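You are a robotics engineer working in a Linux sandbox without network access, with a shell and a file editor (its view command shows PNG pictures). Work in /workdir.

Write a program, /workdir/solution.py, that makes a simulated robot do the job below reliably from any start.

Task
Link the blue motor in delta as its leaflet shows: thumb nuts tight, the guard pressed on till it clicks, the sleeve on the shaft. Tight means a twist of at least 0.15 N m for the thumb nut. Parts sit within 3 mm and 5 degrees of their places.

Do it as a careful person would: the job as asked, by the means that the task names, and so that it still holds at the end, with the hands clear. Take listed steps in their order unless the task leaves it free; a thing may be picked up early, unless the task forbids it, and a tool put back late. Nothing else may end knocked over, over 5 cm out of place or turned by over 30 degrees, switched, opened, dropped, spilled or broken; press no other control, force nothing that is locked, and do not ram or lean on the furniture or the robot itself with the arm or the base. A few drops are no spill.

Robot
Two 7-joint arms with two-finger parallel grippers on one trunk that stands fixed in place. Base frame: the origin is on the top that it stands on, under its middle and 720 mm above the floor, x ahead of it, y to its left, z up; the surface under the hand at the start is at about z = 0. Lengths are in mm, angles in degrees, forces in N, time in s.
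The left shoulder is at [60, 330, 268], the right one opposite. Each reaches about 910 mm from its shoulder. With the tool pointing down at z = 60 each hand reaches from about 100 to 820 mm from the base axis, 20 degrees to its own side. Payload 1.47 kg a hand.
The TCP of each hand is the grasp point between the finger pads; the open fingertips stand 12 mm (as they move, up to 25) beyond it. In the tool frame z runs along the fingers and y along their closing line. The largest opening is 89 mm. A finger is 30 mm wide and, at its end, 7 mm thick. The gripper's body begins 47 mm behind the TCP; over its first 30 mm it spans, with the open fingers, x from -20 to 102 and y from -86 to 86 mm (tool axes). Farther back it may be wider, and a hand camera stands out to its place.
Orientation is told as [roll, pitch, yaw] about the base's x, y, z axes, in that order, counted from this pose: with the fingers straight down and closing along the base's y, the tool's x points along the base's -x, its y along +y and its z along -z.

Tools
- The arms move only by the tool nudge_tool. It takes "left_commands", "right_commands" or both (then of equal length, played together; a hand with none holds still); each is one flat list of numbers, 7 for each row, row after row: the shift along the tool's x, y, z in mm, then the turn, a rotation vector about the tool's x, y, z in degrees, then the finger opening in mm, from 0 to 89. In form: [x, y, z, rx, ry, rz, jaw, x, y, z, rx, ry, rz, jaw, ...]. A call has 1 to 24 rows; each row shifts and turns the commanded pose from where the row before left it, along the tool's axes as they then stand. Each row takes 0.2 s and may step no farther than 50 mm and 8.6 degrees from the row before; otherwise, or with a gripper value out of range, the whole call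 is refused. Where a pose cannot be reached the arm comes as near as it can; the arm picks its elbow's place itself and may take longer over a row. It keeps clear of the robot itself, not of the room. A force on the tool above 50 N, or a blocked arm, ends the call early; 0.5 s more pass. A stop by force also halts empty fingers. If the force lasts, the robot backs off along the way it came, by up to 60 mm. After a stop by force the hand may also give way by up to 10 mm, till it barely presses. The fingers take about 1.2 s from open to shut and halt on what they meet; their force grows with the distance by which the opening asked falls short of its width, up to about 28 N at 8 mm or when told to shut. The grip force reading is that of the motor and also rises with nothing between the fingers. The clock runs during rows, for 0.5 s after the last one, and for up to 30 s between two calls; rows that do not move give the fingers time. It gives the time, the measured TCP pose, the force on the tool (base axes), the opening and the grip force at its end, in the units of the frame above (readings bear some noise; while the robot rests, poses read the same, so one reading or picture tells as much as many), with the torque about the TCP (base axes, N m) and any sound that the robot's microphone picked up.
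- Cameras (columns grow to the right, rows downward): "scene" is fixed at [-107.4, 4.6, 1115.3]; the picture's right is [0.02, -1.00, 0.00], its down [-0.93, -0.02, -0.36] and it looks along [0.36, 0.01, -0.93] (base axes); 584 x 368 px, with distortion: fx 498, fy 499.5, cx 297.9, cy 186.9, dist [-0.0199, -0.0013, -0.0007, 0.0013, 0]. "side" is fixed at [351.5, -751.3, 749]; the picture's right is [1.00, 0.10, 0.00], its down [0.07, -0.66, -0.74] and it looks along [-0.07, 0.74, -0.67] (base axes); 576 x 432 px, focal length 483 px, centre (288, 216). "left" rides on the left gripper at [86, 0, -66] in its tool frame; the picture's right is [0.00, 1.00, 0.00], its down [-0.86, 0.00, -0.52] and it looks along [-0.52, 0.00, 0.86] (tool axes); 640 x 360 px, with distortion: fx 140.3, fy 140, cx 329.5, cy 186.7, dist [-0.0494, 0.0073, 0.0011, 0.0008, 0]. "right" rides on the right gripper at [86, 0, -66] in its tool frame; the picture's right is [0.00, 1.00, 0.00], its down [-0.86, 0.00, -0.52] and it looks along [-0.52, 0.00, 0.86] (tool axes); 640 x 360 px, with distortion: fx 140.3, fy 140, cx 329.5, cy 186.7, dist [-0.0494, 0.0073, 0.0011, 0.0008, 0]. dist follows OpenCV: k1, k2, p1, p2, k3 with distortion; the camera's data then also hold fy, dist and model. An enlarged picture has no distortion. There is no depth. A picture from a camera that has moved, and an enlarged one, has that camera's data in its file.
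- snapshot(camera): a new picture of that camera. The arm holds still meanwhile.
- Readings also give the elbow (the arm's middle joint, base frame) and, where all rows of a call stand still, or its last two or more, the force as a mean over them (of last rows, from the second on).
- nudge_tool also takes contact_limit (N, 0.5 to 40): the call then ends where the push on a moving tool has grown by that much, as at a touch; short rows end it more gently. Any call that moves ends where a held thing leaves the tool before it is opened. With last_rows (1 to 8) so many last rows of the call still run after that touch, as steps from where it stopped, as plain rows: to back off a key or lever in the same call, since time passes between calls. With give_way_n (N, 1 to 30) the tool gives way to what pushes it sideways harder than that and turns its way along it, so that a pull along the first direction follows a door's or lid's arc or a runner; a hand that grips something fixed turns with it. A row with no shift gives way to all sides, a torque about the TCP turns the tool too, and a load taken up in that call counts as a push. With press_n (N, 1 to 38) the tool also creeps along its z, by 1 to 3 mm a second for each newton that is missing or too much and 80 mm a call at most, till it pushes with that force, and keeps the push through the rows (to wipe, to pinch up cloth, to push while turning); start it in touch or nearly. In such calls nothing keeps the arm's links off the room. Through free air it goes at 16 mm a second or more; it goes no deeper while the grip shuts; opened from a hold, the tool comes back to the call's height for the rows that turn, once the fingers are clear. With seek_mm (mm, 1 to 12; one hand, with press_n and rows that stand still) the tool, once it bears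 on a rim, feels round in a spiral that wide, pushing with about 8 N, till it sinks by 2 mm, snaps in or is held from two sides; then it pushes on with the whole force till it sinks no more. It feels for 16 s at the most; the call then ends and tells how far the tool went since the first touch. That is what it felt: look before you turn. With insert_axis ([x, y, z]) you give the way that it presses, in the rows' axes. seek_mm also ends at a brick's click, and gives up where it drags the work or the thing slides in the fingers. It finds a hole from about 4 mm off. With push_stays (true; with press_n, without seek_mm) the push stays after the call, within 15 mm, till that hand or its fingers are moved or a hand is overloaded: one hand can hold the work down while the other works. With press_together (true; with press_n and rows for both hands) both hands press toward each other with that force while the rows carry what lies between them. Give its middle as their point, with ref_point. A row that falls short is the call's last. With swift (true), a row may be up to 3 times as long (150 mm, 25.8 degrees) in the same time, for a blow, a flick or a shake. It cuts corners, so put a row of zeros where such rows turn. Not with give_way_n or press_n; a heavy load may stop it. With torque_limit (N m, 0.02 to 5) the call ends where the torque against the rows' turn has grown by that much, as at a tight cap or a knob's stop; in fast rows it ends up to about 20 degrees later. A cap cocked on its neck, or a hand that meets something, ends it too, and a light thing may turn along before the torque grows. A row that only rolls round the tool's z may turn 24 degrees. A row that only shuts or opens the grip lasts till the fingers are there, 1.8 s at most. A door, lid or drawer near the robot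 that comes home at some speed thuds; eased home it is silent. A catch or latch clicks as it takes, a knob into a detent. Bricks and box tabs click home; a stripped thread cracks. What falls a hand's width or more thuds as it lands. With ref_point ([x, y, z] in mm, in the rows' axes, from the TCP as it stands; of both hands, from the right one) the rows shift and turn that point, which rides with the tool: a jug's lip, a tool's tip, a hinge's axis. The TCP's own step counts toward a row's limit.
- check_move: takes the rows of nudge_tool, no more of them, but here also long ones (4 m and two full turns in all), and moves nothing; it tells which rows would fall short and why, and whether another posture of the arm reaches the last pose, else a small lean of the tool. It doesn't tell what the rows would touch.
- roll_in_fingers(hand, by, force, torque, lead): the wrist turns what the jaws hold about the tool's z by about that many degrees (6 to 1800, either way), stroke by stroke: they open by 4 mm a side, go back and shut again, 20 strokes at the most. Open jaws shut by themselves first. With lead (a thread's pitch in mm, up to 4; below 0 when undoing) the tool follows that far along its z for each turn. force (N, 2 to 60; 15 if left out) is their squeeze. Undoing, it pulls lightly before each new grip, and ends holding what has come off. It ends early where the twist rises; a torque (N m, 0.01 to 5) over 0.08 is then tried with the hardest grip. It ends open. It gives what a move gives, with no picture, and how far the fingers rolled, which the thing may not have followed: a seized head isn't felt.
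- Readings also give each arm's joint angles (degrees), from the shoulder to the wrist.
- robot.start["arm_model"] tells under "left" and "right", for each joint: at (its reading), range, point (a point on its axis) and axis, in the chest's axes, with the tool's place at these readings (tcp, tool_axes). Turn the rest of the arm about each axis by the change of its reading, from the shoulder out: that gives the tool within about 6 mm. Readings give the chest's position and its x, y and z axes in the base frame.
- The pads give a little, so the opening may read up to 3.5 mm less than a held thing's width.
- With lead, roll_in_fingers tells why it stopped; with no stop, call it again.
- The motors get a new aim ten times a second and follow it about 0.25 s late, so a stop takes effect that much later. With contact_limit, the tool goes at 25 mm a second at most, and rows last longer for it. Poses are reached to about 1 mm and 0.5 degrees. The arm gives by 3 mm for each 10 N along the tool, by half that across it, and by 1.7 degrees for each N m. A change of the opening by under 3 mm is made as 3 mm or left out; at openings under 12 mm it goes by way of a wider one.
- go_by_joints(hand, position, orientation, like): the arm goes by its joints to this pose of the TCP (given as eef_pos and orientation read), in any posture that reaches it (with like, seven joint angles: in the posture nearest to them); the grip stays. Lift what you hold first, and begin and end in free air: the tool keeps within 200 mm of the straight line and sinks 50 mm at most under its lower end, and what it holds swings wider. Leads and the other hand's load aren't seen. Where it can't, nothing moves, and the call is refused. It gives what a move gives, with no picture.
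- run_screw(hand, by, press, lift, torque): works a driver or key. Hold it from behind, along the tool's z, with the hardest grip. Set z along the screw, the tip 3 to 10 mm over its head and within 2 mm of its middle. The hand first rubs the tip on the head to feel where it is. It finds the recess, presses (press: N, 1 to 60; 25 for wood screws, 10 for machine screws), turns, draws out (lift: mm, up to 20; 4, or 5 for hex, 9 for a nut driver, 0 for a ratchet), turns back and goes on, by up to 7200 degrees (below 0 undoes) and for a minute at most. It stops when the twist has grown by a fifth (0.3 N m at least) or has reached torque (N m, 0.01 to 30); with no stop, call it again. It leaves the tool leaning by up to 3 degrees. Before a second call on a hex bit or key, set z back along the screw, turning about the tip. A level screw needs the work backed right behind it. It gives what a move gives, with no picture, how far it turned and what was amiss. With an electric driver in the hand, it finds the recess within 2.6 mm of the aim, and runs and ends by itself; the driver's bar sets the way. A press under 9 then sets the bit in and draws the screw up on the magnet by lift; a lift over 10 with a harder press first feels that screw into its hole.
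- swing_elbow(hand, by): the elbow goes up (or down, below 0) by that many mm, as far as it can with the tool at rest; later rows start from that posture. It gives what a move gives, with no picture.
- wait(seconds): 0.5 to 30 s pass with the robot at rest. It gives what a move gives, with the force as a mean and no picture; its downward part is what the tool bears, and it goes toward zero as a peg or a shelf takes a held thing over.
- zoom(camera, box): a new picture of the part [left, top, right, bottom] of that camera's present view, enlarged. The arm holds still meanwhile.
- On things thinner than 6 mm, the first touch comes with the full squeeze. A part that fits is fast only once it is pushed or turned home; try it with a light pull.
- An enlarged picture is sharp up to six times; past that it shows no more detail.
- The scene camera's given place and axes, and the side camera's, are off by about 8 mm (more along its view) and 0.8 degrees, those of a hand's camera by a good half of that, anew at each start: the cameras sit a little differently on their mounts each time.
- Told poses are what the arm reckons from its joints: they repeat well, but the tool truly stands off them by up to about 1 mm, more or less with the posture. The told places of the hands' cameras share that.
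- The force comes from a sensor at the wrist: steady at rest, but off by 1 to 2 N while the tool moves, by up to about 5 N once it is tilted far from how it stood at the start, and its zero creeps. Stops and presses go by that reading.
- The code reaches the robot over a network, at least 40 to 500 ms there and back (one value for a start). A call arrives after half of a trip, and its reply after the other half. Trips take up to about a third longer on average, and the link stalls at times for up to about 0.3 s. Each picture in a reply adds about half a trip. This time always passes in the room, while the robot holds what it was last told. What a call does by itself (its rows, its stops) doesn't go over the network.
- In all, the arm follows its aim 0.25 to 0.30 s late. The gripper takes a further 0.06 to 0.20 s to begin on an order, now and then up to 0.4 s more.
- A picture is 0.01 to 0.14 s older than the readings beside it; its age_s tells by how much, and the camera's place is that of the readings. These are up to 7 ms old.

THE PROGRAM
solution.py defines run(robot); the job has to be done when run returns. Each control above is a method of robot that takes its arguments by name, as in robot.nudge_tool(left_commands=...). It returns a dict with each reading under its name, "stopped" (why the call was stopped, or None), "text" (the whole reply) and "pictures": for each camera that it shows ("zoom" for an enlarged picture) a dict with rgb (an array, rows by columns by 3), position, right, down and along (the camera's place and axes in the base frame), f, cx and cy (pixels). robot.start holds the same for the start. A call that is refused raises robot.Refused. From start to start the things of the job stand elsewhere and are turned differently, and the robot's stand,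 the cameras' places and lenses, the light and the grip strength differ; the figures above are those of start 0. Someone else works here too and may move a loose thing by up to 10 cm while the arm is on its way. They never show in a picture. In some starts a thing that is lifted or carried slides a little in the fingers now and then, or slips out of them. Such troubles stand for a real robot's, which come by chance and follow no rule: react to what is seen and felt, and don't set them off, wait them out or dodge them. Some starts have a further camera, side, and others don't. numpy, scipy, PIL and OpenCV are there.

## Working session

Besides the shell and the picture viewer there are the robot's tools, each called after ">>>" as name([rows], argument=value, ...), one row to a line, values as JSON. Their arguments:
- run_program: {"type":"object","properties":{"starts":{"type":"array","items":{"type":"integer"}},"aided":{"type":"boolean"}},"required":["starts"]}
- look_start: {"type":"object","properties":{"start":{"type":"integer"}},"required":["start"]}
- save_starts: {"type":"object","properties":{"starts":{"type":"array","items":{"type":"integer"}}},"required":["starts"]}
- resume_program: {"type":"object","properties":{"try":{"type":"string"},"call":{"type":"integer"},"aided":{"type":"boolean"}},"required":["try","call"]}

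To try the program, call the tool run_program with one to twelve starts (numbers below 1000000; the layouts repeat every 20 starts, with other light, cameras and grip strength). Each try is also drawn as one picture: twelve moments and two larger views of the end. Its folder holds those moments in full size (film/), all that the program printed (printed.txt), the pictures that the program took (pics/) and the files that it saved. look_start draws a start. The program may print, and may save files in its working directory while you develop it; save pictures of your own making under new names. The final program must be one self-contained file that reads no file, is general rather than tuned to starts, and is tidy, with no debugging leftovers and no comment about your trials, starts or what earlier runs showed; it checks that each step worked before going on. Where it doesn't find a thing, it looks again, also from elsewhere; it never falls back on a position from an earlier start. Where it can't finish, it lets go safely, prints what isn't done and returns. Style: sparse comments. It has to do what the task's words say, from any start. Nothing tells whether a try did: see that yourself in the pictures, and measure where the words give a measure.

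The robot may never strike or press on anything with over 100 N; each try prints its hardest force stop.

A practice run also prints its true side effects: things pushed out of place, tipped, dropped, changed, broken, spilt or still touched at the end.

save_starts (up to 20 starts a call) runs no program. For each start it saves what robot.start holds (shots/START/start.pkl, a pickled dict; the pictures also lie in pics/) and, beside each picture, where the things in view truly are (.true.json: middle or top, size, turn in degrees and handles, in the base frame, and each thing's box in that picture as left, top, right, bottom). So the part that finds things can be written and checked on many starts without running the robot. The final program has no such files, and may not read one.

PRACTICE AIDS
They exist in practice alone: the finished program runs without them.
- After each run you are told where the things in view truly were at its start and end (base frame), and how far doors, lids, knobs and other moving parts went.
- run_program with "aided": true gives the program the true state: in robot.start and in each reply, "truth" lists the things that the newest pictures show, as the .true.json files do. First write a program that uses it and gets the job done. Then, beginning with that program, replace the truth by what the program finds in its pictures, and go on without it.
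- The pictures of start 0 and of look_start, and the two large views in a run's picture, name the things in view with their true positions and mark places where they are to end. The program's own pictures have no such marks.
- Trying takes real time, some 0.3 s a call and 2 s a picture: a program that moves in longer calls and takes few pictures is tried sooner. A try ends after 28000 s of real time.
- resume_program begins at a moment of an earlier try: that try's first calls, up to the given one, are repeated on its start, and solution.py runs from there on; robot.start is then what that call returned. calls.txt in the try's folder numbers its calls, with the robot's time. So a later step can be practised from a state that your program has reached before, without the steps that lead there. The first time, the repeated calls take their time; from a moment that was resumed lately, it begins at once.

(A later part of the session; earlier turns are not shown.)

>>> run_program(starts=[2,3,4,5,6,7,8,9,10,11,13,14], aided=true)

```text
start 2: the program ran to its end; ended at 517 s after 393 calls; force stops 0; side effects: none; picture: runs/018_start2/film.png
truly, at the start (base frame, mm): blue strap link middle [235.0, -44.0, 15.0], turned 118.0 degrees; blue strap link middle [373.0, 278.0, 15.0], turned -96.0 degrees; blue strap link middle [296.0, 235.0, 15.0], turned -90.0 degrees; shaft sleeve middle [296.0, -312.0, 21.0], turned 86.0 degrees; thumb nut middle [250.0, -113.0, 21.0], turned 12.0 degrees; thumb nut middle [581.0, -289.0, 10.0], turned 53.0 degrees; thumb nut middle [419.0, -318.0, 21.0], turned 95.0 degrees; thumb nut middle [465.0, -65.0, 21.0], turned 155.0 degrees; thumb nut middle [374.0, -288.0, 21.0], turned 103.0 degrees; thumb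 nut middle [480.0, -397.0, 21.0], turned -16.0 degrees; clear guard middle [410.0, 185.0, 39.0], turned -90.0 degrees; blue motor middle [353.0, -48.0, 89.0], turned -90.0 degrees; spares board middle [422.0, -300.0, 705.0], turned -90.0 degrees; links middle [430.0, -222.0, 717.0], turned 0.0 degrees; motor leaflet middle [621.0, -7.0, 133.0], turned -87.0 degrees; motor kit board middle [358.0, -50.0, 7.0], turned -90.0 degrees
truly, at the end (base frame, mm): blue strap link middle [354.0, -32.0, 161.0], turned -90.0 degrees; blue strap link middle [354.0, -72.0, 161.0], turned -90.0 degrees; blue strap link middle [354.0, 8.0, 161.0], turned -90.0 degrees; shaft sleeve middle [354.0, -151.0, 77.0], turned 0.0 degrees; thumb nut middle [334.0, -72.0, 174.0], turned -39.0 degrees; thumb nut middle [334.0, 8.0, 174.0], turned -22.0 degrees; thumb nut middle [374.0, -32.0, 174.0], turned 109.0 degrees; thumb nut middle [374.0, 8.0, 174.0], turned 170.0 degrees; thumb nut middle [334.0, -32.0, 174.0], turned 105.0 degrees; thumb nut middle [374.0, -72.0, 174.0], turned 11.0 degrees; clear guard middle [410.0, 186.0, 39.0], turned -90.0 degrees
Done: the motor is linked in delta, with guard and sleeve on.

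start 3: the program ran to its end; ended at 605 s after 465 calls; force stops 0; side effects: none; picture: runs/018_start3/film.png
truly, at the start (base frame, mm): blue strap link middle [237.0, 131.0, 15.0], turned -6.0 degrees; blue strap link middle [246.0, 40.0, 15.0], turned 17.0 degrees; blue strap link middle [296.0, 285.0, 15.0], turned -90.0 degrees; shaft sleeve middle [296.0, -263.0, 21.0], turned 87.0 degrees; thumb nut middle [249.0, -103.0, 21.0], turned 144.0 degrees; thumb nut middle [379.0, -212.0, 21.0], turned -14.0 degrees; thumb nut middle [445.0, -282.0, 21.0], turned -21.0 degrees; thumb nut middle [453.0, 113.0, 21.0], turned -28.0 degrees; thumb nut middle [324.0, -337.0, 21.0], turned -10.0 degrees; thumb nut middle [354.0, -427.0, 10.0], turned 68.0 degrees; clear guard middle [410.0, 235.0, 39.0], turned -90.0 degrees; blue motor middle [353.0, 2.0, 89.0], turned -90.0 degrees; spares board middle [422.0, -250.0, 705.0], turned -90.0 degrees; motor kit board middle [358.0, 0.0, 7.0], turned -90.0 degrees; links middle [430.0, -172.0, 717.0], turned 0.0 degrees; motor leaflet middle [626.0, -82.0, 133.0], turned -91.0 degrees
truly, at the end (base frame, mm): blue strap link middle [353.0, 16.0, 161.0], turned 91.0 degrees; blue strap link middle [353.0, 55.0, 161.0], turned 91.0 degrees; blue strap link middle [353.0, -24.0, 161.0], turned -90.0 degrees; shaft sleeve middle [354.0, -103.0, 77.0], turned 0.0 degrees; thumb nut middle [333.0, -25.0, 174.0], turned 143.0 degrees; thumb nut middle [373.0, 16.0, 174.0], turned 2.0 degrees; thumb nut middle [373.0, 56.0, 174.0], turned -24.0 degrees; thumb nut middle [373.0, -24.0, 174.0], turned -32.0 degrees; thumb nut middle [333.0, 15.0, 174.0], turned -4.0 degrees; thumb nut middle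 [333.0, 55.0, 174.0], turned -6.0 degrees; clear guard middle [410.0, 235.0, 39.0], turned -90.0 degrees
Done: the motor is linked in delta, with guard and sleeve on.

start 4: the program ran to its end; ended at 924 s after 609 calls; force stops 0; side effects: none; picture: runs/018_start4/film.png
truly, at the start (base frame, mm): blue strap link middle [144.0, -39.0, 15.0], turned 124.0 degrees; blue strap link middle [123.0, 89.0, 12.0], turned -22.0 degrees; blue strap link middle [196.0, 285.0, 15.0], turned -90.0 degrees; shaft sleeve middle [196.0, -263.0, 21.0], turned 88.0 degrees; thumb nut middle [277.0, -181.0, 21.0], turned -154.0 degrees; thumb nut middle [149.0, 28.0, 21.0], turned -41.0 degrees; thumb nut middle [199.0, -160.0, 21.0], turned 172.0 degrees; thumb nut middle [404.0, -182.0, 12.0], turned 118.0 degrees; thumb nut middle [372.0, -369.0, 21.0], turned -96.0 degrees; thumb nut middle [117.0, -156.0, 12.0], turned -128.0 degrees; clear guard middle [311.0, 258.0, 39.0], turned 113.0 degrees; blue motor middle [253.0, 2.0, 89.0], turned -90.0 degrees; motor leaflet middle [528.0, 0.0, 133.0], turned -90.0 degrees; motor kit board middle [258.0, 0.0, 7.0], turned -90.0 degrees
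truly, at the end (base frame, mm): blue strap link middle [253.0, -29.0, 161.0], turned -90.0 degrees; blue strap link middle [253.0, 50.0, 161.0], turned -90.0 degrees; blue strap link middle [254.0, 11.0, 161.0], turned 90.0 degrees; shaft sleeve middle [196.0, -263.0, 21.0], turned 83.0 degrees; thumb nut middle [233.0, 10.0, 174.0], turned -129.0 degrees; thumb nut middle [273.0, -30.0, 174.0], turned 65.0 degrees; thumb nut middle [273.0, 10.0, 174.0], turned 173.0 degrees; thumb nut middle [404.0, -182.0, 12.0], turned 118.0 degrees; thumb nut middle [233.0, -30.0, 174.0], turned -47.0 degrees; thumb nut middle [273.0, 50.0, 174.0], turned -122.0 degrees; clear guard middle [311.0, 258.0, 39.0], turned 113.0 degrees
Stopped: the thumb nut 6 could not be fitted
Not done: thumb nut 6, shaft sleeve

start 5: the program ran to its end; ended at 677 s after 498 calls; force stops 0; side effects: none; picture: runs/018_start5/film.png
truly, at the start (base frame, mm): blue strap link middle [288.0, 132.0, 15.0], turned -21.0 degrees; blue strap link middle [219.0, 282.0, 15.0], turned 36.0 degrees; blue strap link middle [196.0, 235.0, 15.0], turned -90.0 degrees; shaft sleeve middle [196.0, -313.0, 21.0], turned 88.0 degrees; thumb nut middle [379.0, -412.0, 21.0], turned -127.0 degrees; thumb nut middle [237.0, -270.0, 21.0], turned 167.0 degrees; thumb nut middle [138.0, -155.0, 21.0], turned 87.0 degrees; thumb nut middle [368.0, -126.0, 21.0], turned 162.0 degrees; thumb nut middle [306.0, -328.0, 21.0], turned -22.0 degrees; thumb nut middle [251.0, -433.0, 12.0], turned -178.0 degrees; clear guard middle [363.0, 236.0, 39.0], turned -176.0 degrees; blue motor middle [253.0, -48.0, 89.0], turned -90.0 degrees; motor leaflet middle [517.0, -120.0, 133.0], turned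 -86.0 degrees; spares board middle [322.0, -300.0, 705.0], turned -90.0 degrees; links middle [330.0, -222.0, 717.0], turned 0.0 degrees; motor kit board middle [258.0, -50.0, 7.0], turned -90.0 degrees
truly, at the end (base frame, mm): blue strap link middle [253.0, 4.0, 161.0], turned -90.0 degrees; blue strap link middle [253.0, -76.0, 161.0], turned 90.0 degrees; blue strap link middle [252.0, -36.0, 161.0], turned -90.0 degrees; shaft sleeve middle [252.0, -154.0, 77.0], turned 0.0 degrees; thumb nut middle [232.0, -76.0, 174.0], turned -120.0 degrees; thumb nut middle [273.0, 4.0, 174.0], turned 161.0 degrees; thumb nut middle [233.0, -36.0, 174.0], turned 79.0 degrees; thumb nut middle [272.0, -76.0, 174.0], turned 170.0 degrees; thumb nut middle [273.0, -36.0, 174.0], turned -25.0 degrees; thumb nut middle [233.0, 4.0, 174.0], turned -41.0 degrees; clear guard middle [363.0, 236.0, 39.0], turned -176.0 degrees
Done: the motor is linked in delta, with guard and sleeve on.

start 6: the program ran to its end; ended at 1016 s after 606 calls; force stops 0; side effects: none; picture: runs/018_start6/film.png
truly, at the start (base frame, mm): blue strap link middle [133.0, 69.0, 15.0], turned 160.0 degrees; blue strap link middle [203.0, 326.0, 13.0], turned -155.0 degrees; blue strap link middle [196.0, 235.0, 15.0], turned -90.0 degrees; shaft sleeve middle [196.0, -313.0, 21.0], turned 89.0 degrees; thumb nut middle [132.0, -219.0, 21.0], turned 179.0 degrees; thumb nut middle [131.0, -184.0, 21.0], turned 92.0 degrees; thumb nut middle [246.0, -276.0, 21.0], turned -179.0 degrees; thumb nut middle [403.0, -178.0, 12.0], turned 97.0 degrees; thumb nut middle [259.0, -373.0, 21.0], turned 66.0 degrees; thumb nut middle [208.0, -204.0, 21.0], turned -178.0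 degrees; clear guard middle [324.0, 225.0, 39.0], turned 39.0 degrees; motor leaflet middle [529.0, -9.0, 133.0], turned -90.0 degrees; blue motor middle [253.0, -48.0, 89.0], turned -90.0 degrees; spares board middle [322.0, -300.0, 705.0], turned -90.0 degrees; motor kit board middle [258.0, -50.0, 7.0], turned -90.0 degrees; fuses middle [330.0, -300.0, 717.0], turned 0.0 degrees
truly, at the end (base frame, mm): blue strap link middle [364.0, 448.0, 6.0], turned -45.0 degrees; blue strap link middle [253.0, -40.0, 161.0], turned -90.0 degrees; blue strap link middle [253.0, -80.0, 161.0], turned -91.0 degrees; shaft sleeve middle [196.0, -313.0, 21.0], turned 86.0 degrees; thumb nut middle [132.0, -219.0, 21.0], turned 179.0 degrees; thumb nut middle [131.0, -184.0, 21.0], turned 92.0 degrees; thumb nut middle [246.0, -276.0, 21.0], turned -179.0 degrees; thumb nut middle [403.0, -178.0, 12.0], turned 97.0 degrees; thumb nut middle [259.0, -373.0, 21.0], turned 66.0 degrees; thumb nut middle [208.0, -204.0, 21.0], turned -178.0 degrees; clear guard middle [324.0, 225.0, 39.0], turned 39.0 degrees
Stopped: the link 2 could not be fitted
Not done: link 2, link 3, thumb nut 1, thumb nut 2, thumb nut 3, thumb nut 4, thumb nut 5, thumb nut 6, shaft sleeve

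start 7: the program ran to its end; ended at 453 s after 374 calls; force stops 0; side effects: none; picture: runs/018_start7/film.png
truly, at the start (base frame, mm): blue strap link middle [172.0, 142.0, 13.0], turned 60.0 degrees; blue strap link middle [170.0, 223.0, 8.0], turned 180.0 degrees; blue strap link middle [203.0, 467.0, 15.0], turned 119.0 degrees; shaft sleeve middle [246.0, -163.0, 21.0], turned 86.0 degrees; thumb nut middle [429.0, -159.0, 21.0], turned -32.0 degrees; thumb nut middle [297.0, -88.0, 21.0], turned -122.0 degrees; thumb nut middle [297.0, -45.0, 21.0], turned 171.0 degrees; thumb nut middle [396.0, -90.0, 21.0], turned 74.0 degrees; thumb nut middle [338.0, -94.0, 21.0], turned 117.0 degrees; thumb nut middle [330.0, -227.0, 21.0], turned 28.0 degrees; clear guard middle [376.0, 351.0, 39.0], turned 35.0 degrees; blue motor middle [303.0, 102.0, 89.0], turned -90.0 degrees; motor kit board middle [308.0, 100.0, 7.0], turned -90.0 degrees; motor leaflet middle [567.0, 115.0, 133.0], turned -90.0 degrees
truly, at the end (base frame, mm): blue strap link middle [303.0, 110.0, 161.0], turned -90.0 degrees; blue strap link middle [170.0, 223.0, 8.0], turned 180.0 degrees; blue strap link middle [303.0, 71.0, 161.0], turned 90.0 degrees; shaft sleeve middle [246.0, -163.0, 21.0], turned 79.0 degrees; thumb nut middle [429.0, -159.0, 21.0], turned -32.0 degrees; thumb nut middle [297.0, -88.0, 21.0], turned -122.0 degrees; thumb nut middle [297.0, -45.0, 21.0], turned 171.0 degrees; thumb nut middle [396.0, -90.0, 21.0], turned 74.0 degrees; thumb nut middle [338.0, -94.0, 21.0], turned 117.0 degrees; thumb nut middle [330.0, -227.0, 21.0], turned 28.0 degrees; clear guard middle [376.0, 351.0, 39.0], turned 35.0 degrees
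Stopped: no further link was found
Not done: link 3, thumb nut 1, thumb nut 2, thumb nut 3, thumb nut 4, thumb nut 5, thumb nut 6, shaft sleeve

start 8: the program ran to its end; ended at 563 s after 391 calls; force stops 0; side effects: none; picture: runs/018_start8/film.png
truly, at the start (base frame, mm): blue strap link middle [254.0, 360.0, 15.0], turned -169.0 degrees; blue strap link middle [217.0, 229.0, 15.0], turned 7.0 degrees; blue strap link middle [196.0, 285.0, 15.0], turned -90.0 degrees; shaft sleeve middle [196.0, -263.0, 21.0], turned 88.0 degrees; thumb nut middle [371.0, -353.0, 21.0], turned -43.0 degrees; thumb nut middle [288.0, -399.0, 10.0], turned -9.0 degrees; thumb nut middle [241.0, -395.0, 10.0], turned -2.0 degrees; thumb nut middle [293.0, -165.0, 21.0], turned 144.0 degrees; thumb nut middle [325.0, -331.0, 21.0], turned -91.0 degrees; thumb nut middle [279.0, -249.0, 21.0], turned -70.0 degrees; clear guard middle [310.0, 235.0, 39.0], turned -90.0 degrees; blue motor middle [253.0, 2.0, 89.0], turned -90.0 degrees; motor leaflet middle [516.0, 22.0, 133.0], turned -86.0 degrees; motor kit board middle [258.0, 0.0, 7.0], turned -90.0 degrees
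truly, at the end (base frame, mm): blue strap link middle [251.0, -27.0, 161.0], turned 91.0 degrees; blue strap link middle [250.0, 53.0, 161.0], turned -89.0 degrees; blue strap link middle [251.0, 13.0, 161.0], turned -89.0 degrees; shaft sleeve middle [252.0, -106.0, 77.0], turned 1.0 degrees; thumb nut middle [271.0, -27.0, 174.0], turned -8.0 degrees; thumb nut middle [230.0, 53.0, 174.0], turned -5.0 degrees; thumb nut middle [270.0, 53.0, 174.0], turned -111.0 degrees; thumb nut middle [270.0, 13.0, 174.0], turned 171.0 degrees; thumb nut middle [231.0, -27.0, 174.0], turned -98.0 degrees; thumb nut middle [230.0, 13.0, 174.0], turned -38.0 degrees; clear guard middle [310.0, 235.0, 39.0], turned -90.0 degrees
Done: the motor is linked in delta, with guard and sleeve on.

start 9: the program ran to its end; ended at 1002 s after 535 calls; force stops 0; side effects: none; picture: runs/018_start9/film.png
truly, at the start (base frame, mm): blue strap link middle [218.0, 287.0, 15.0], turned -1.0 degrees; blue strap link middle [129.0, 23.0, 15.0], turned -13.0 degrees; blue strap link middle [196.0, 235.0, 15.0], turned -90.0 degrees; shaft sleeve middle [196.0, -313.0, 21.0], turned 88.0 degrees; thumb nut middle [144.0, -146.0, 21.0], turned 173.0 degrees; thumb nut middle [237.0, -400.0, 21.0], turned -89.0 degrees; thumb nut middle [147.0, -201.0, 21.0], turned -43.0 degrees; thumb nut middle [419.0, 54.0, 10.0], turned -95.0 degrees; thumb nut middle [218.0, -200.0, 21.0], turned 144.0 degrees; thumb nut middle [270.0, -232.0, 21.0], turned -153.0 degrees; clear guard middle [323.0, 214.0, 39.0], turned 5.0 degrees; blue motor middle [253.0, -48.0, 89.0], turned -90.0 degrees; motor leaflet middle [528.0, -50.0, 133.0], turned -90.0 degrees; motor kit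 board middle [258.0, -50.0, 7.0], turned -90.0 degrees
truly, at the end (base frame, mm): blue strap link middle [253.0, -36.0, 161.0], turned 89.0 degrees; blue strap link middle [253.0, 3.0, 161.0], turned -90.0 degrees; blue strap link middle [252.0, -76.0, 161.0], turned -90.0 degrees; shaft sleeve middle [251.0, -155.0, 77.0], turned 0.0 degrees; thumb nut middle [232.0, -36.0, 174.0], turned 92.0 degrees; thumb nut middle [233.0, 4.0, 174.0], turned -52.0 degrees; thumb nut middle [232.0, -76.0, 174.0], turned -36.0 degrees; thumb nut middle [273.0, 4.0, 174.0], turned 20.0 degrees; thumb nut middle [272.0, -36.0, 174.0], turned 173.0 degrees; thumb nut middle [272.0, -76.0, 174.0], turned -132.0 degrees; clear guard middle [323.0, 214.0, 39.0], turned 5.0 degrees
Done: the motor is linked in delta, with guard and sleeve on.

start 10: the program ran to its end; ended at 814 s after 548 calls; force stops 0; side effects: none; picture: runs/018_start10/film.png
truly, at the start (base frame, mm): blue strap link middle [217.0, 231.0, 15.0], turned -73.0 degrees; blue strap link middle [142.0, 111.0, 15.0], turned 166.0 degrees; blue strap link middle [196.0, 285.0, 15.0], turned -90.0 degrees; shaft sleeve middle [196.0, -263.0, 21.0], turned 88.0 degrees; thumb nut middle [227.0, -158.0, 21.0], turned 113.0 degrees; thumb nut middle [226.0, -381.0, 12.0], turned -142.0 degrees; thumb nut middle [180.0, -149.0, 21.0], turned -179.0 degrees; thumb nut middle [350.0, 43.0, 21.0], turned -54.0 degrees; thumb nut middle [302.0, -314.0, 21.0], turned 88.0 degrees; thumb nut middle [408.0, -390.0, 10.0], turned 45.0 degrees; clear guard middle [317.0, 282.0, 39.0], turned -93.0 degrees; motor leaflet middle [527.0, -26.0, 133.0], turned -90.0 degrees; blue motor middle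 [253.0, 2.0, 89.0], turned -90.0 degrees; motor kit board middle [258.0, 0.0, 7.0], turned -90.0 degrees
truly, at the end (base frame, mm): blue strap link middle [251.0, -26.0, 161.0], turned -90.0 degrees; blue strap link middle [253.0, 54.0, 161.0], turned 90.0 degrees; blue strap link middle [252.0, 14.0, 161.0], turned 90.0 degrees; shaft sleeve middle [251.0, -104.0, 77.0], turned 0.0 degrees; thumb nut middle [232.0, 15.0, 174.0], turned 109.0 degrees; thumb nut middle [232.0, 55.0, 174.0], turned -8.0 degrees; thumb nut middle [232.0, -25.0, 174.0], turned 173.0 degrees; thumb nut middle [272.0, -26.0, 174.0], turned -56.0 degrees; thumb nut middle [272.0, 14.0, 174.0], turned 78.0 degrees; thumb nut middle [272.0, 54.0, 174.0], turned -112.0 degrees; clear guard middle [317.0, 282.0, 39.0], turned -93.0 degrees
Done: the motor is linked in delta, with guard and sleeve on.

start 11: the program ran to its end; ended at 769 s after 445 calls; force stops 0; side effects: none; picture: runs/018_start11/film.png
truly, at the start (base frame, mm): blue strap link middle [169.0, 73.0, 11.0], turned 27.0 degrees; blue strap link middle [256.0, 120.0, 15.0], turned 26.0 degrees; blue strap link middle [246.0, 235.0, 15.0], turned -90.0 degrees; shaft sleeve middle [246.0, -313.0, 21.0], turned 88.0 degrees; thumb nut middle [207.0, -77.0, 21.0], turned 77.0 degrees; thumb nut middle [275.0, -358.0, 21.0], turned 149.0 degrees; thumb nut middle [435.0, -313.0, 21.0], turned 91.0 degrees; thumb nut middle [383.0, -234.0, 21.0], turned -104.0 degrees; thumb nut middle [240.0, -220.0, 21.0], turned 113.0 degrees; thumb nut middle [181.0, -184.0, 21.0], turned 167.0 degrees; clear guard middle [387.0, 210.0, 39.0], turned -132.0 degrees; blue motor middle [303.0, -48.0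, 89.0], turned -90.0 degrees; motor kit board middle [308.0, -50.0, 7.0], turned -90.0 degrees; motor leaflet middle [579.0, -59.0, 133.0], turned -91.0 degrees
truly, at the end (base frame, mm): blue strap link middle [303.0, -33.0, 161.0], turned 90.0 degrees; blue strap link middle [303.0, 7.0, 161.0], turned -90.0 degrees; blue strap link middle [303.0, -72.0, 161.0], turned -90.0 degrees; shaft sleeve middle [302.0, -151.0, 77.0], turned 180.0 degrees; thumb nut middle [323.0, 7.0, 174.0], turned -7.0 degrees; thumb nut middle [283.0, 7.0, 174.0], turned 68.0 degrees; thumb nut middle [322.0, -73.0, 174.0], turned 125.0 degrees; thumb nut middle [282.0, -33.0, 174.0], turned -97.0 degrees; thumb nut middle [322.0, -33.0, 174.0], turned 100.0 degrees; thumb nut middle [282.0, -73.0, 174.0], turned 164.0 degrees; clear guard middle [387.0, 210.0, 39.0], turned -132.0 degrees
Done: the motor is linked in delta, with guard and sleeve on.

start 13: the program ran to its end; ended at 566 s after 496 calls; force stops 0; side effects: none; picture: runs/018_start13/film.png
truly, at the start (base frame, mm): blue strap link middle [140.0, 215.0, 15.0], turned 4.0 degrees; blue strap link middle [196.0, 335.0, 15.0], turned -90.0 degrees; blue strap link middle [184.0, 407.0, 15.0], turned -166.0 degrees; shaft sleeve middle [196.0, -163.0, 21.0], turned 88.0 degrees; thumb nut middle [138.0, 52.0, 21.0], turned -101.0 degrees; thumb nut middle [226.0, -93.0, 21.0], turned 159.0 degrees; thumb nut middle [342.0, -254.0, 21.0], turned -138.0 degrees; thumb nut middle [360.0, 36.0, 21.0], turned 79.0 degrees; thumb nut middle [100.0, -69.0, 10.0], turned 96.0 degrees; thumb nut middle [386.0, -231.0, 21.0], turned -16.0 degrees; clear guard middle [322.0, 346.0, 39.0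], turned 73.0 degrees; motor leaflet middle [513.0, 138.0, 133.0], turned -91.0 degrees; blue motor middle [253.0, 102.0, 89.0], turned -90.0 degrees; links middle [330.0, -72.0, 717.0], turned 0.0 degrees; spares board middle [322.0, -150.0, 705.0], turned -90.0 degrees; motor kit board middle [258.0, 100.0, 7.0], turned -90.0 degrees
truly, at the end (base frame, mm): blue strap link middle [140.0, 215.0, 15.0], turned 4.0 degrees; blue strap link middle [253.0, 110.0, 161.0], turned 90.0 degrees; blue strap link middle [253.0, 70.0, 161.0], turned 90.0 degrees; shaft sleeve middle [196.0, -163.0, 21.0], turned 90.0 degrees; thumb nut middle [138.0, 52.0, 21.0], turned -101.0 degrees; thumb nut middle [226.0, -93.0, 21.0], turned 159.0 degrees; thumb nut middle [342.0, -254.0, 21.0], turned -138.0 degrees; thumb nut middle [360.0, 36.0, 21.0], turned 79.0 degrees; thumb nut middle [100.0, -69.0, 10.0], turned 96.0 degrees; thumb nut middle [386.0, -231.0, 21.0], turned -16.0 degrees; clear guard middle [322.0, 346.0, 39.0], turned 73.0 degrees
Stopped: no further link was found
Not done: link 3, thumb nut 1, thumb nut 2, thumb nut 3, thumb nut 4, thumb nut 5, thumb nut 6, shaft sleeve

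start 14: the program ran to its end; ended at 991 s after 607 calls; force stops 0; side effects: none; picture: runs/018_start14/film.png
truly, at the start (base frame, mm): blue strap link middle [361.0, -43.0, 15.0], turned 112.0 degrees; blue strap link middle [316.0, 173.0, 14.0], turned 1.0 degrees; blue strap link middle [303.0, 109.0, 15.0], turned -112.0 degrees; shaft sleeve middle [296.0, -462.0, 21.0], turned 87.0 degrees; thumb nut middle [333.0, -424.0, 21.0], turned 163.0 degrees; thumb nut middle [458.0, -490.0, 21.0], turned -13.0 degrees; thumb nut middle [255.0, -273.0, 21.0], turned -153.0 degrees; thumb nut middle [511.0, -152.0, 10.0], turned -73.0 degrees; thumb nut middle [256.0, -350.0, 21.0], turned 93.0 degrees; thumb nut middle [329.0, -568.0, 21.0], turned 98.0 degrees; clear guard middle [437.0, 122.0, 39.0], turned 138.0 degrees; blue motor middle [353.0, -198.0, 89.0], turned -90.0 degrees; motor kit board middle [358.0, -200.0, 7.0], turned -90.0 degrees
truly, at the end (base frame, mm): blue strap link middle [353.0, -150.0, 161.0], turned 90.0 degrees; blue strap link middle [353.0, -190.0, 161.0], turned -90.0 degrees; blue strap link middle [353.0, -230.0, 161.0], turned -90.0 degrees; shaft sleeve middle [296.0, -463.0, 21.0], turned 82.0 degrees; thumb nut middle [333.0, -190.0, 174.0], turned -175.0 degrees; thumb nut middle [373.0, -230.0, 174.0], turned -7.0 degrees; thumb nut middle [373.0, -150.0, 174.0], turned 99.0 degrees; thumb nut middle [511.0, -152.0, 10.0], turned -73.0 degrees; thumb nut middle [333.0, -230.0, 174.0], turned 95.0 degrees; thumb nut middle [373.0, -190.0, 174.0], turned 94.0 degrees; clear guard middle [437.0, 122.0, 39.0], turned 138.0 degrees
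Stopped: the thumb nut 6 could not be fitted
Not done: thumb nut 6, shaft sleeve
```

```bash
cd /workdir; ls; ls src dev runs | head -120; wc -l src/*.py
```

```text
__pycache__
dev
pics
runs
shots
solution.py
src
start0
dev:
ba.py
ba2.py
base.py
base2.py
build.sh
cal.pkl
cams006.pkl
dims.py
evalzoom.py
layouts.py
mont.py
plan.py
prof.py
rectv.py
sheet.py
show.py
sol.py
viz.py

runs:
002_start0
003_start0
005_start0
006_start0
007_start0
008_start0
009_start0
010_start0
011_start0
012_start15
012_start7
013_start11
013_start13
013_start14
013_start17
013_start18
013_start2
013_start4
013_start8
014_start9
015_start0
015_start1
015_start19
015_start5
016_start0
016_start1
016_start2
016_start3
017_start0
017_start1
017_start2
017_start3
018_start10
018_start11
018_start13
018_start14
018_start2
018_start3
018_start4
018_start5
018_start6
018_start7
018_start8
018_start9

src:
a_geom.py
b_view.py
c_fit.py
d_arm.py
e_room.py
f_bench.py
g_job.py
harness.py
t_collect.py
t_full.py
t_geo.py
t_quick.py
t_reach.py
   81 src/a_geom.py
   74 src/b_view.py
  378 src/c_fit.py
  157 src/d_arm.py
  280 src/e_room.py
  270 src/f_bench.py
  345 src/g_job.py
   89 src/harness.py
   27 src/t_collect.py
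    1 src/t_full.py
   33 src/t_geo.py
    6 src/t_quick.py
   29 src/t_reach.py
 1770 total
```

```bash
cd /workdir; cat src/a_geom.py src/b_view.py
```

```text
"""Links the motor in delta: three links, six thumb nuts, the guard and the shaft sleeve.

Poses are 4x4 matrices in mm. The motor's frame has its origin in the middle of the
terminal plate's top, z up and the shaft toward -y.
"""
import collections
import functools
import heapq
import itertools

import cv2
import numpy as np
from numpy.linalg import inv, norm
from scipy import ndimage
from scipy.optimize import least_squares
from scipy.spatial import ConvexHull
from scipy.spatial.transform import Rotation

X, Y, Z = np.eye(3)


# ---------------------------------------------------------------- poses

def frame(position=(0, 0, 0), axes=np.eye(3)):
    pose = np.eye(4)
    pose[:3, :3], pose[:3, 3] = axes, position
    return pose


def shift(x=0.0, y=0.0, z=0.0):
    return frame((x, y, z))


def turn(axis, degrees=1.0):
    return frame(axes=cv2.Rodrigues(np.multiply(axis, np.radians(degrees)))[0])


def apply(pose, points):
    return np.asarray(points, float) @ pose[:3, :3].T + pose[:3, 3]


def rotvec(pose):
    return Rotation.from_matrix(pose[:3, :3]).as_rotvec(degrees=True)


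def unit(vector):
    return vector / norm(vector)


def angle(a, b):
    return np.degrees(np.arccos(np.clip(unit(a) @ unit(b), -1, 1)))


def heading(vector):
    return np.degrees(np.arctan2(vector[1], vector[0]))


def wrap(degrees):
    return (degrees + 180) % 360 - 180


def swing(a, b):
    """The shortest turn that takes direction a to direction b."""
    axis = np.cross(a, b)
    return turn(axis / norm(axis) if norm(axis) > 1e-9 else X, angle(a, b))


def pointing_down(position, toward):
    """A tool pose with the fingers down and the camera's side toward that heading."""
    return frame(position) @ turn(Z, toward) @ turn(X, 180)


def bearing(tool):
    """Where the camera's side of a tool would face with its lean taken out."""
    return heading((tool[0, 0] - tool[1, 1], tool[1, 0] + tool[0, 1]))


def gap(a, b):
    return norm(a[:3, 3] - b[:3, 3])


# ---------------------------------------------------------------- pictures

class View:
    """A picture with its camera; that of a hand follows the arm's present calibration."""

    def __init__(self, picture, arm=None, tool=None):
        self.arm, self.tool = arm, tool
        self.jaw = arm.opening if arm else None
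        self.rgb = cv2.GaussianBlur(np.asarray(picture['rgb'], np.float32), (0, 0), 0.8)
        self.focal = np.array([picture['f'], picture.get('fy', picture['f'])], float)
        self.centre = np.array([picture['cx'], picture['cy']], float)
        self.dist = picture.get('dist')
        self.told = frame(picture['position'],
                          np.c_[picture['right'], picture['down'], picture['along']])

    @property
    def pose(self):
        return self.tool @ self.arm.mount if self.arm else self.told

    @property
    def white(self):
        return self.arm.white if self.arm else np.ones(3, np.float32)

    def pixels(self, local):
        xy = local[..., :2] / np.maximum(local[..., 2:], 1e-3)
        if self.dist is not None:
            r2 = np.minimum((xy ** 2).sum(-1, keepdims=True), 9)
            xy = xy * (1 + self.dist[0] * r2 + self.dist[1] * r2 ** 2)
        return xy * self.focal + self.centre

    def project(self, points):
        return self.pixels(apply(inv(self.pose), points))

    def ray(self, uv):
        way = self.pose[:3, :3] @ [*((np.asarray(uv) - self.centre) / self.focal), 1]
        return way / norm(way)

    def at_height(self, uv, z):
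        eye, way = self.pose[:3, 3], self.ray(uv)
        return eye + way * (z - eye[2]) / min(way[2], -1e-3)

    def scale(self, point):
        """Pixels per mm at that point."""
        return self.focal[0] / max(apply(inv(self.pose), point)[2], 1)

    def shows(self, uv, margin=0):
        height, width = self.rgb.shape[:2]
        return np.all((uv >= margin) & (uv <= np.array([width, height]) - 1 - margin), axis=-1)

    def sample(self, uv):
        colours = cv2.remap(self.rgb, uv.astype(np.float32), None, cv2.INTER_LINEAR,
                            borderMode=cv2.BORDER_REPLICATE)
        return colours / self.white


def find_plate(views):
    """The place where a light patch is flanked by the motor's blue, summed over views."""
    grid = np.stack(np.meshgrid(np.arange(100, 600, 2.5), np.arange(-450, 450, 2.5),
                                [PLATE_Z], indexing='ij'), -1)[:, :, 0]
    total = np.zeros(grid.shape[:2])
    for view in views:
        uv = view.project(grid)
        rgb = view.sample(uv) * view.shows(uv)[..., None]
        blue = (rgb[..., 2] > 1.35 * rgb[..., 0] + 4).astype(float)
        light = ((rgb.min(-1) > 70) & (rgb[..., 0] > 0.9 * rgb[..., 2])
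                 & (rgb[..., 2] > 0.58 * rgb[..., 0])).astype(float)
        ends = ndimage.uniform_filter(blue, (24, 12))
        flanks = np.sqrt(np.abs(np.roll(ends, 32, 1) * np.roll(ends, -30, 1)))
        total += ndimage.uniform_filter(light, (32, 44)) ** 3 * flanks
    total = ndimage.gaussian_filter(total, 2)
    best = np.unravel_index(total.argmax(), total.shape)
    return grid[best] if total[best] > 0.15 else None
```

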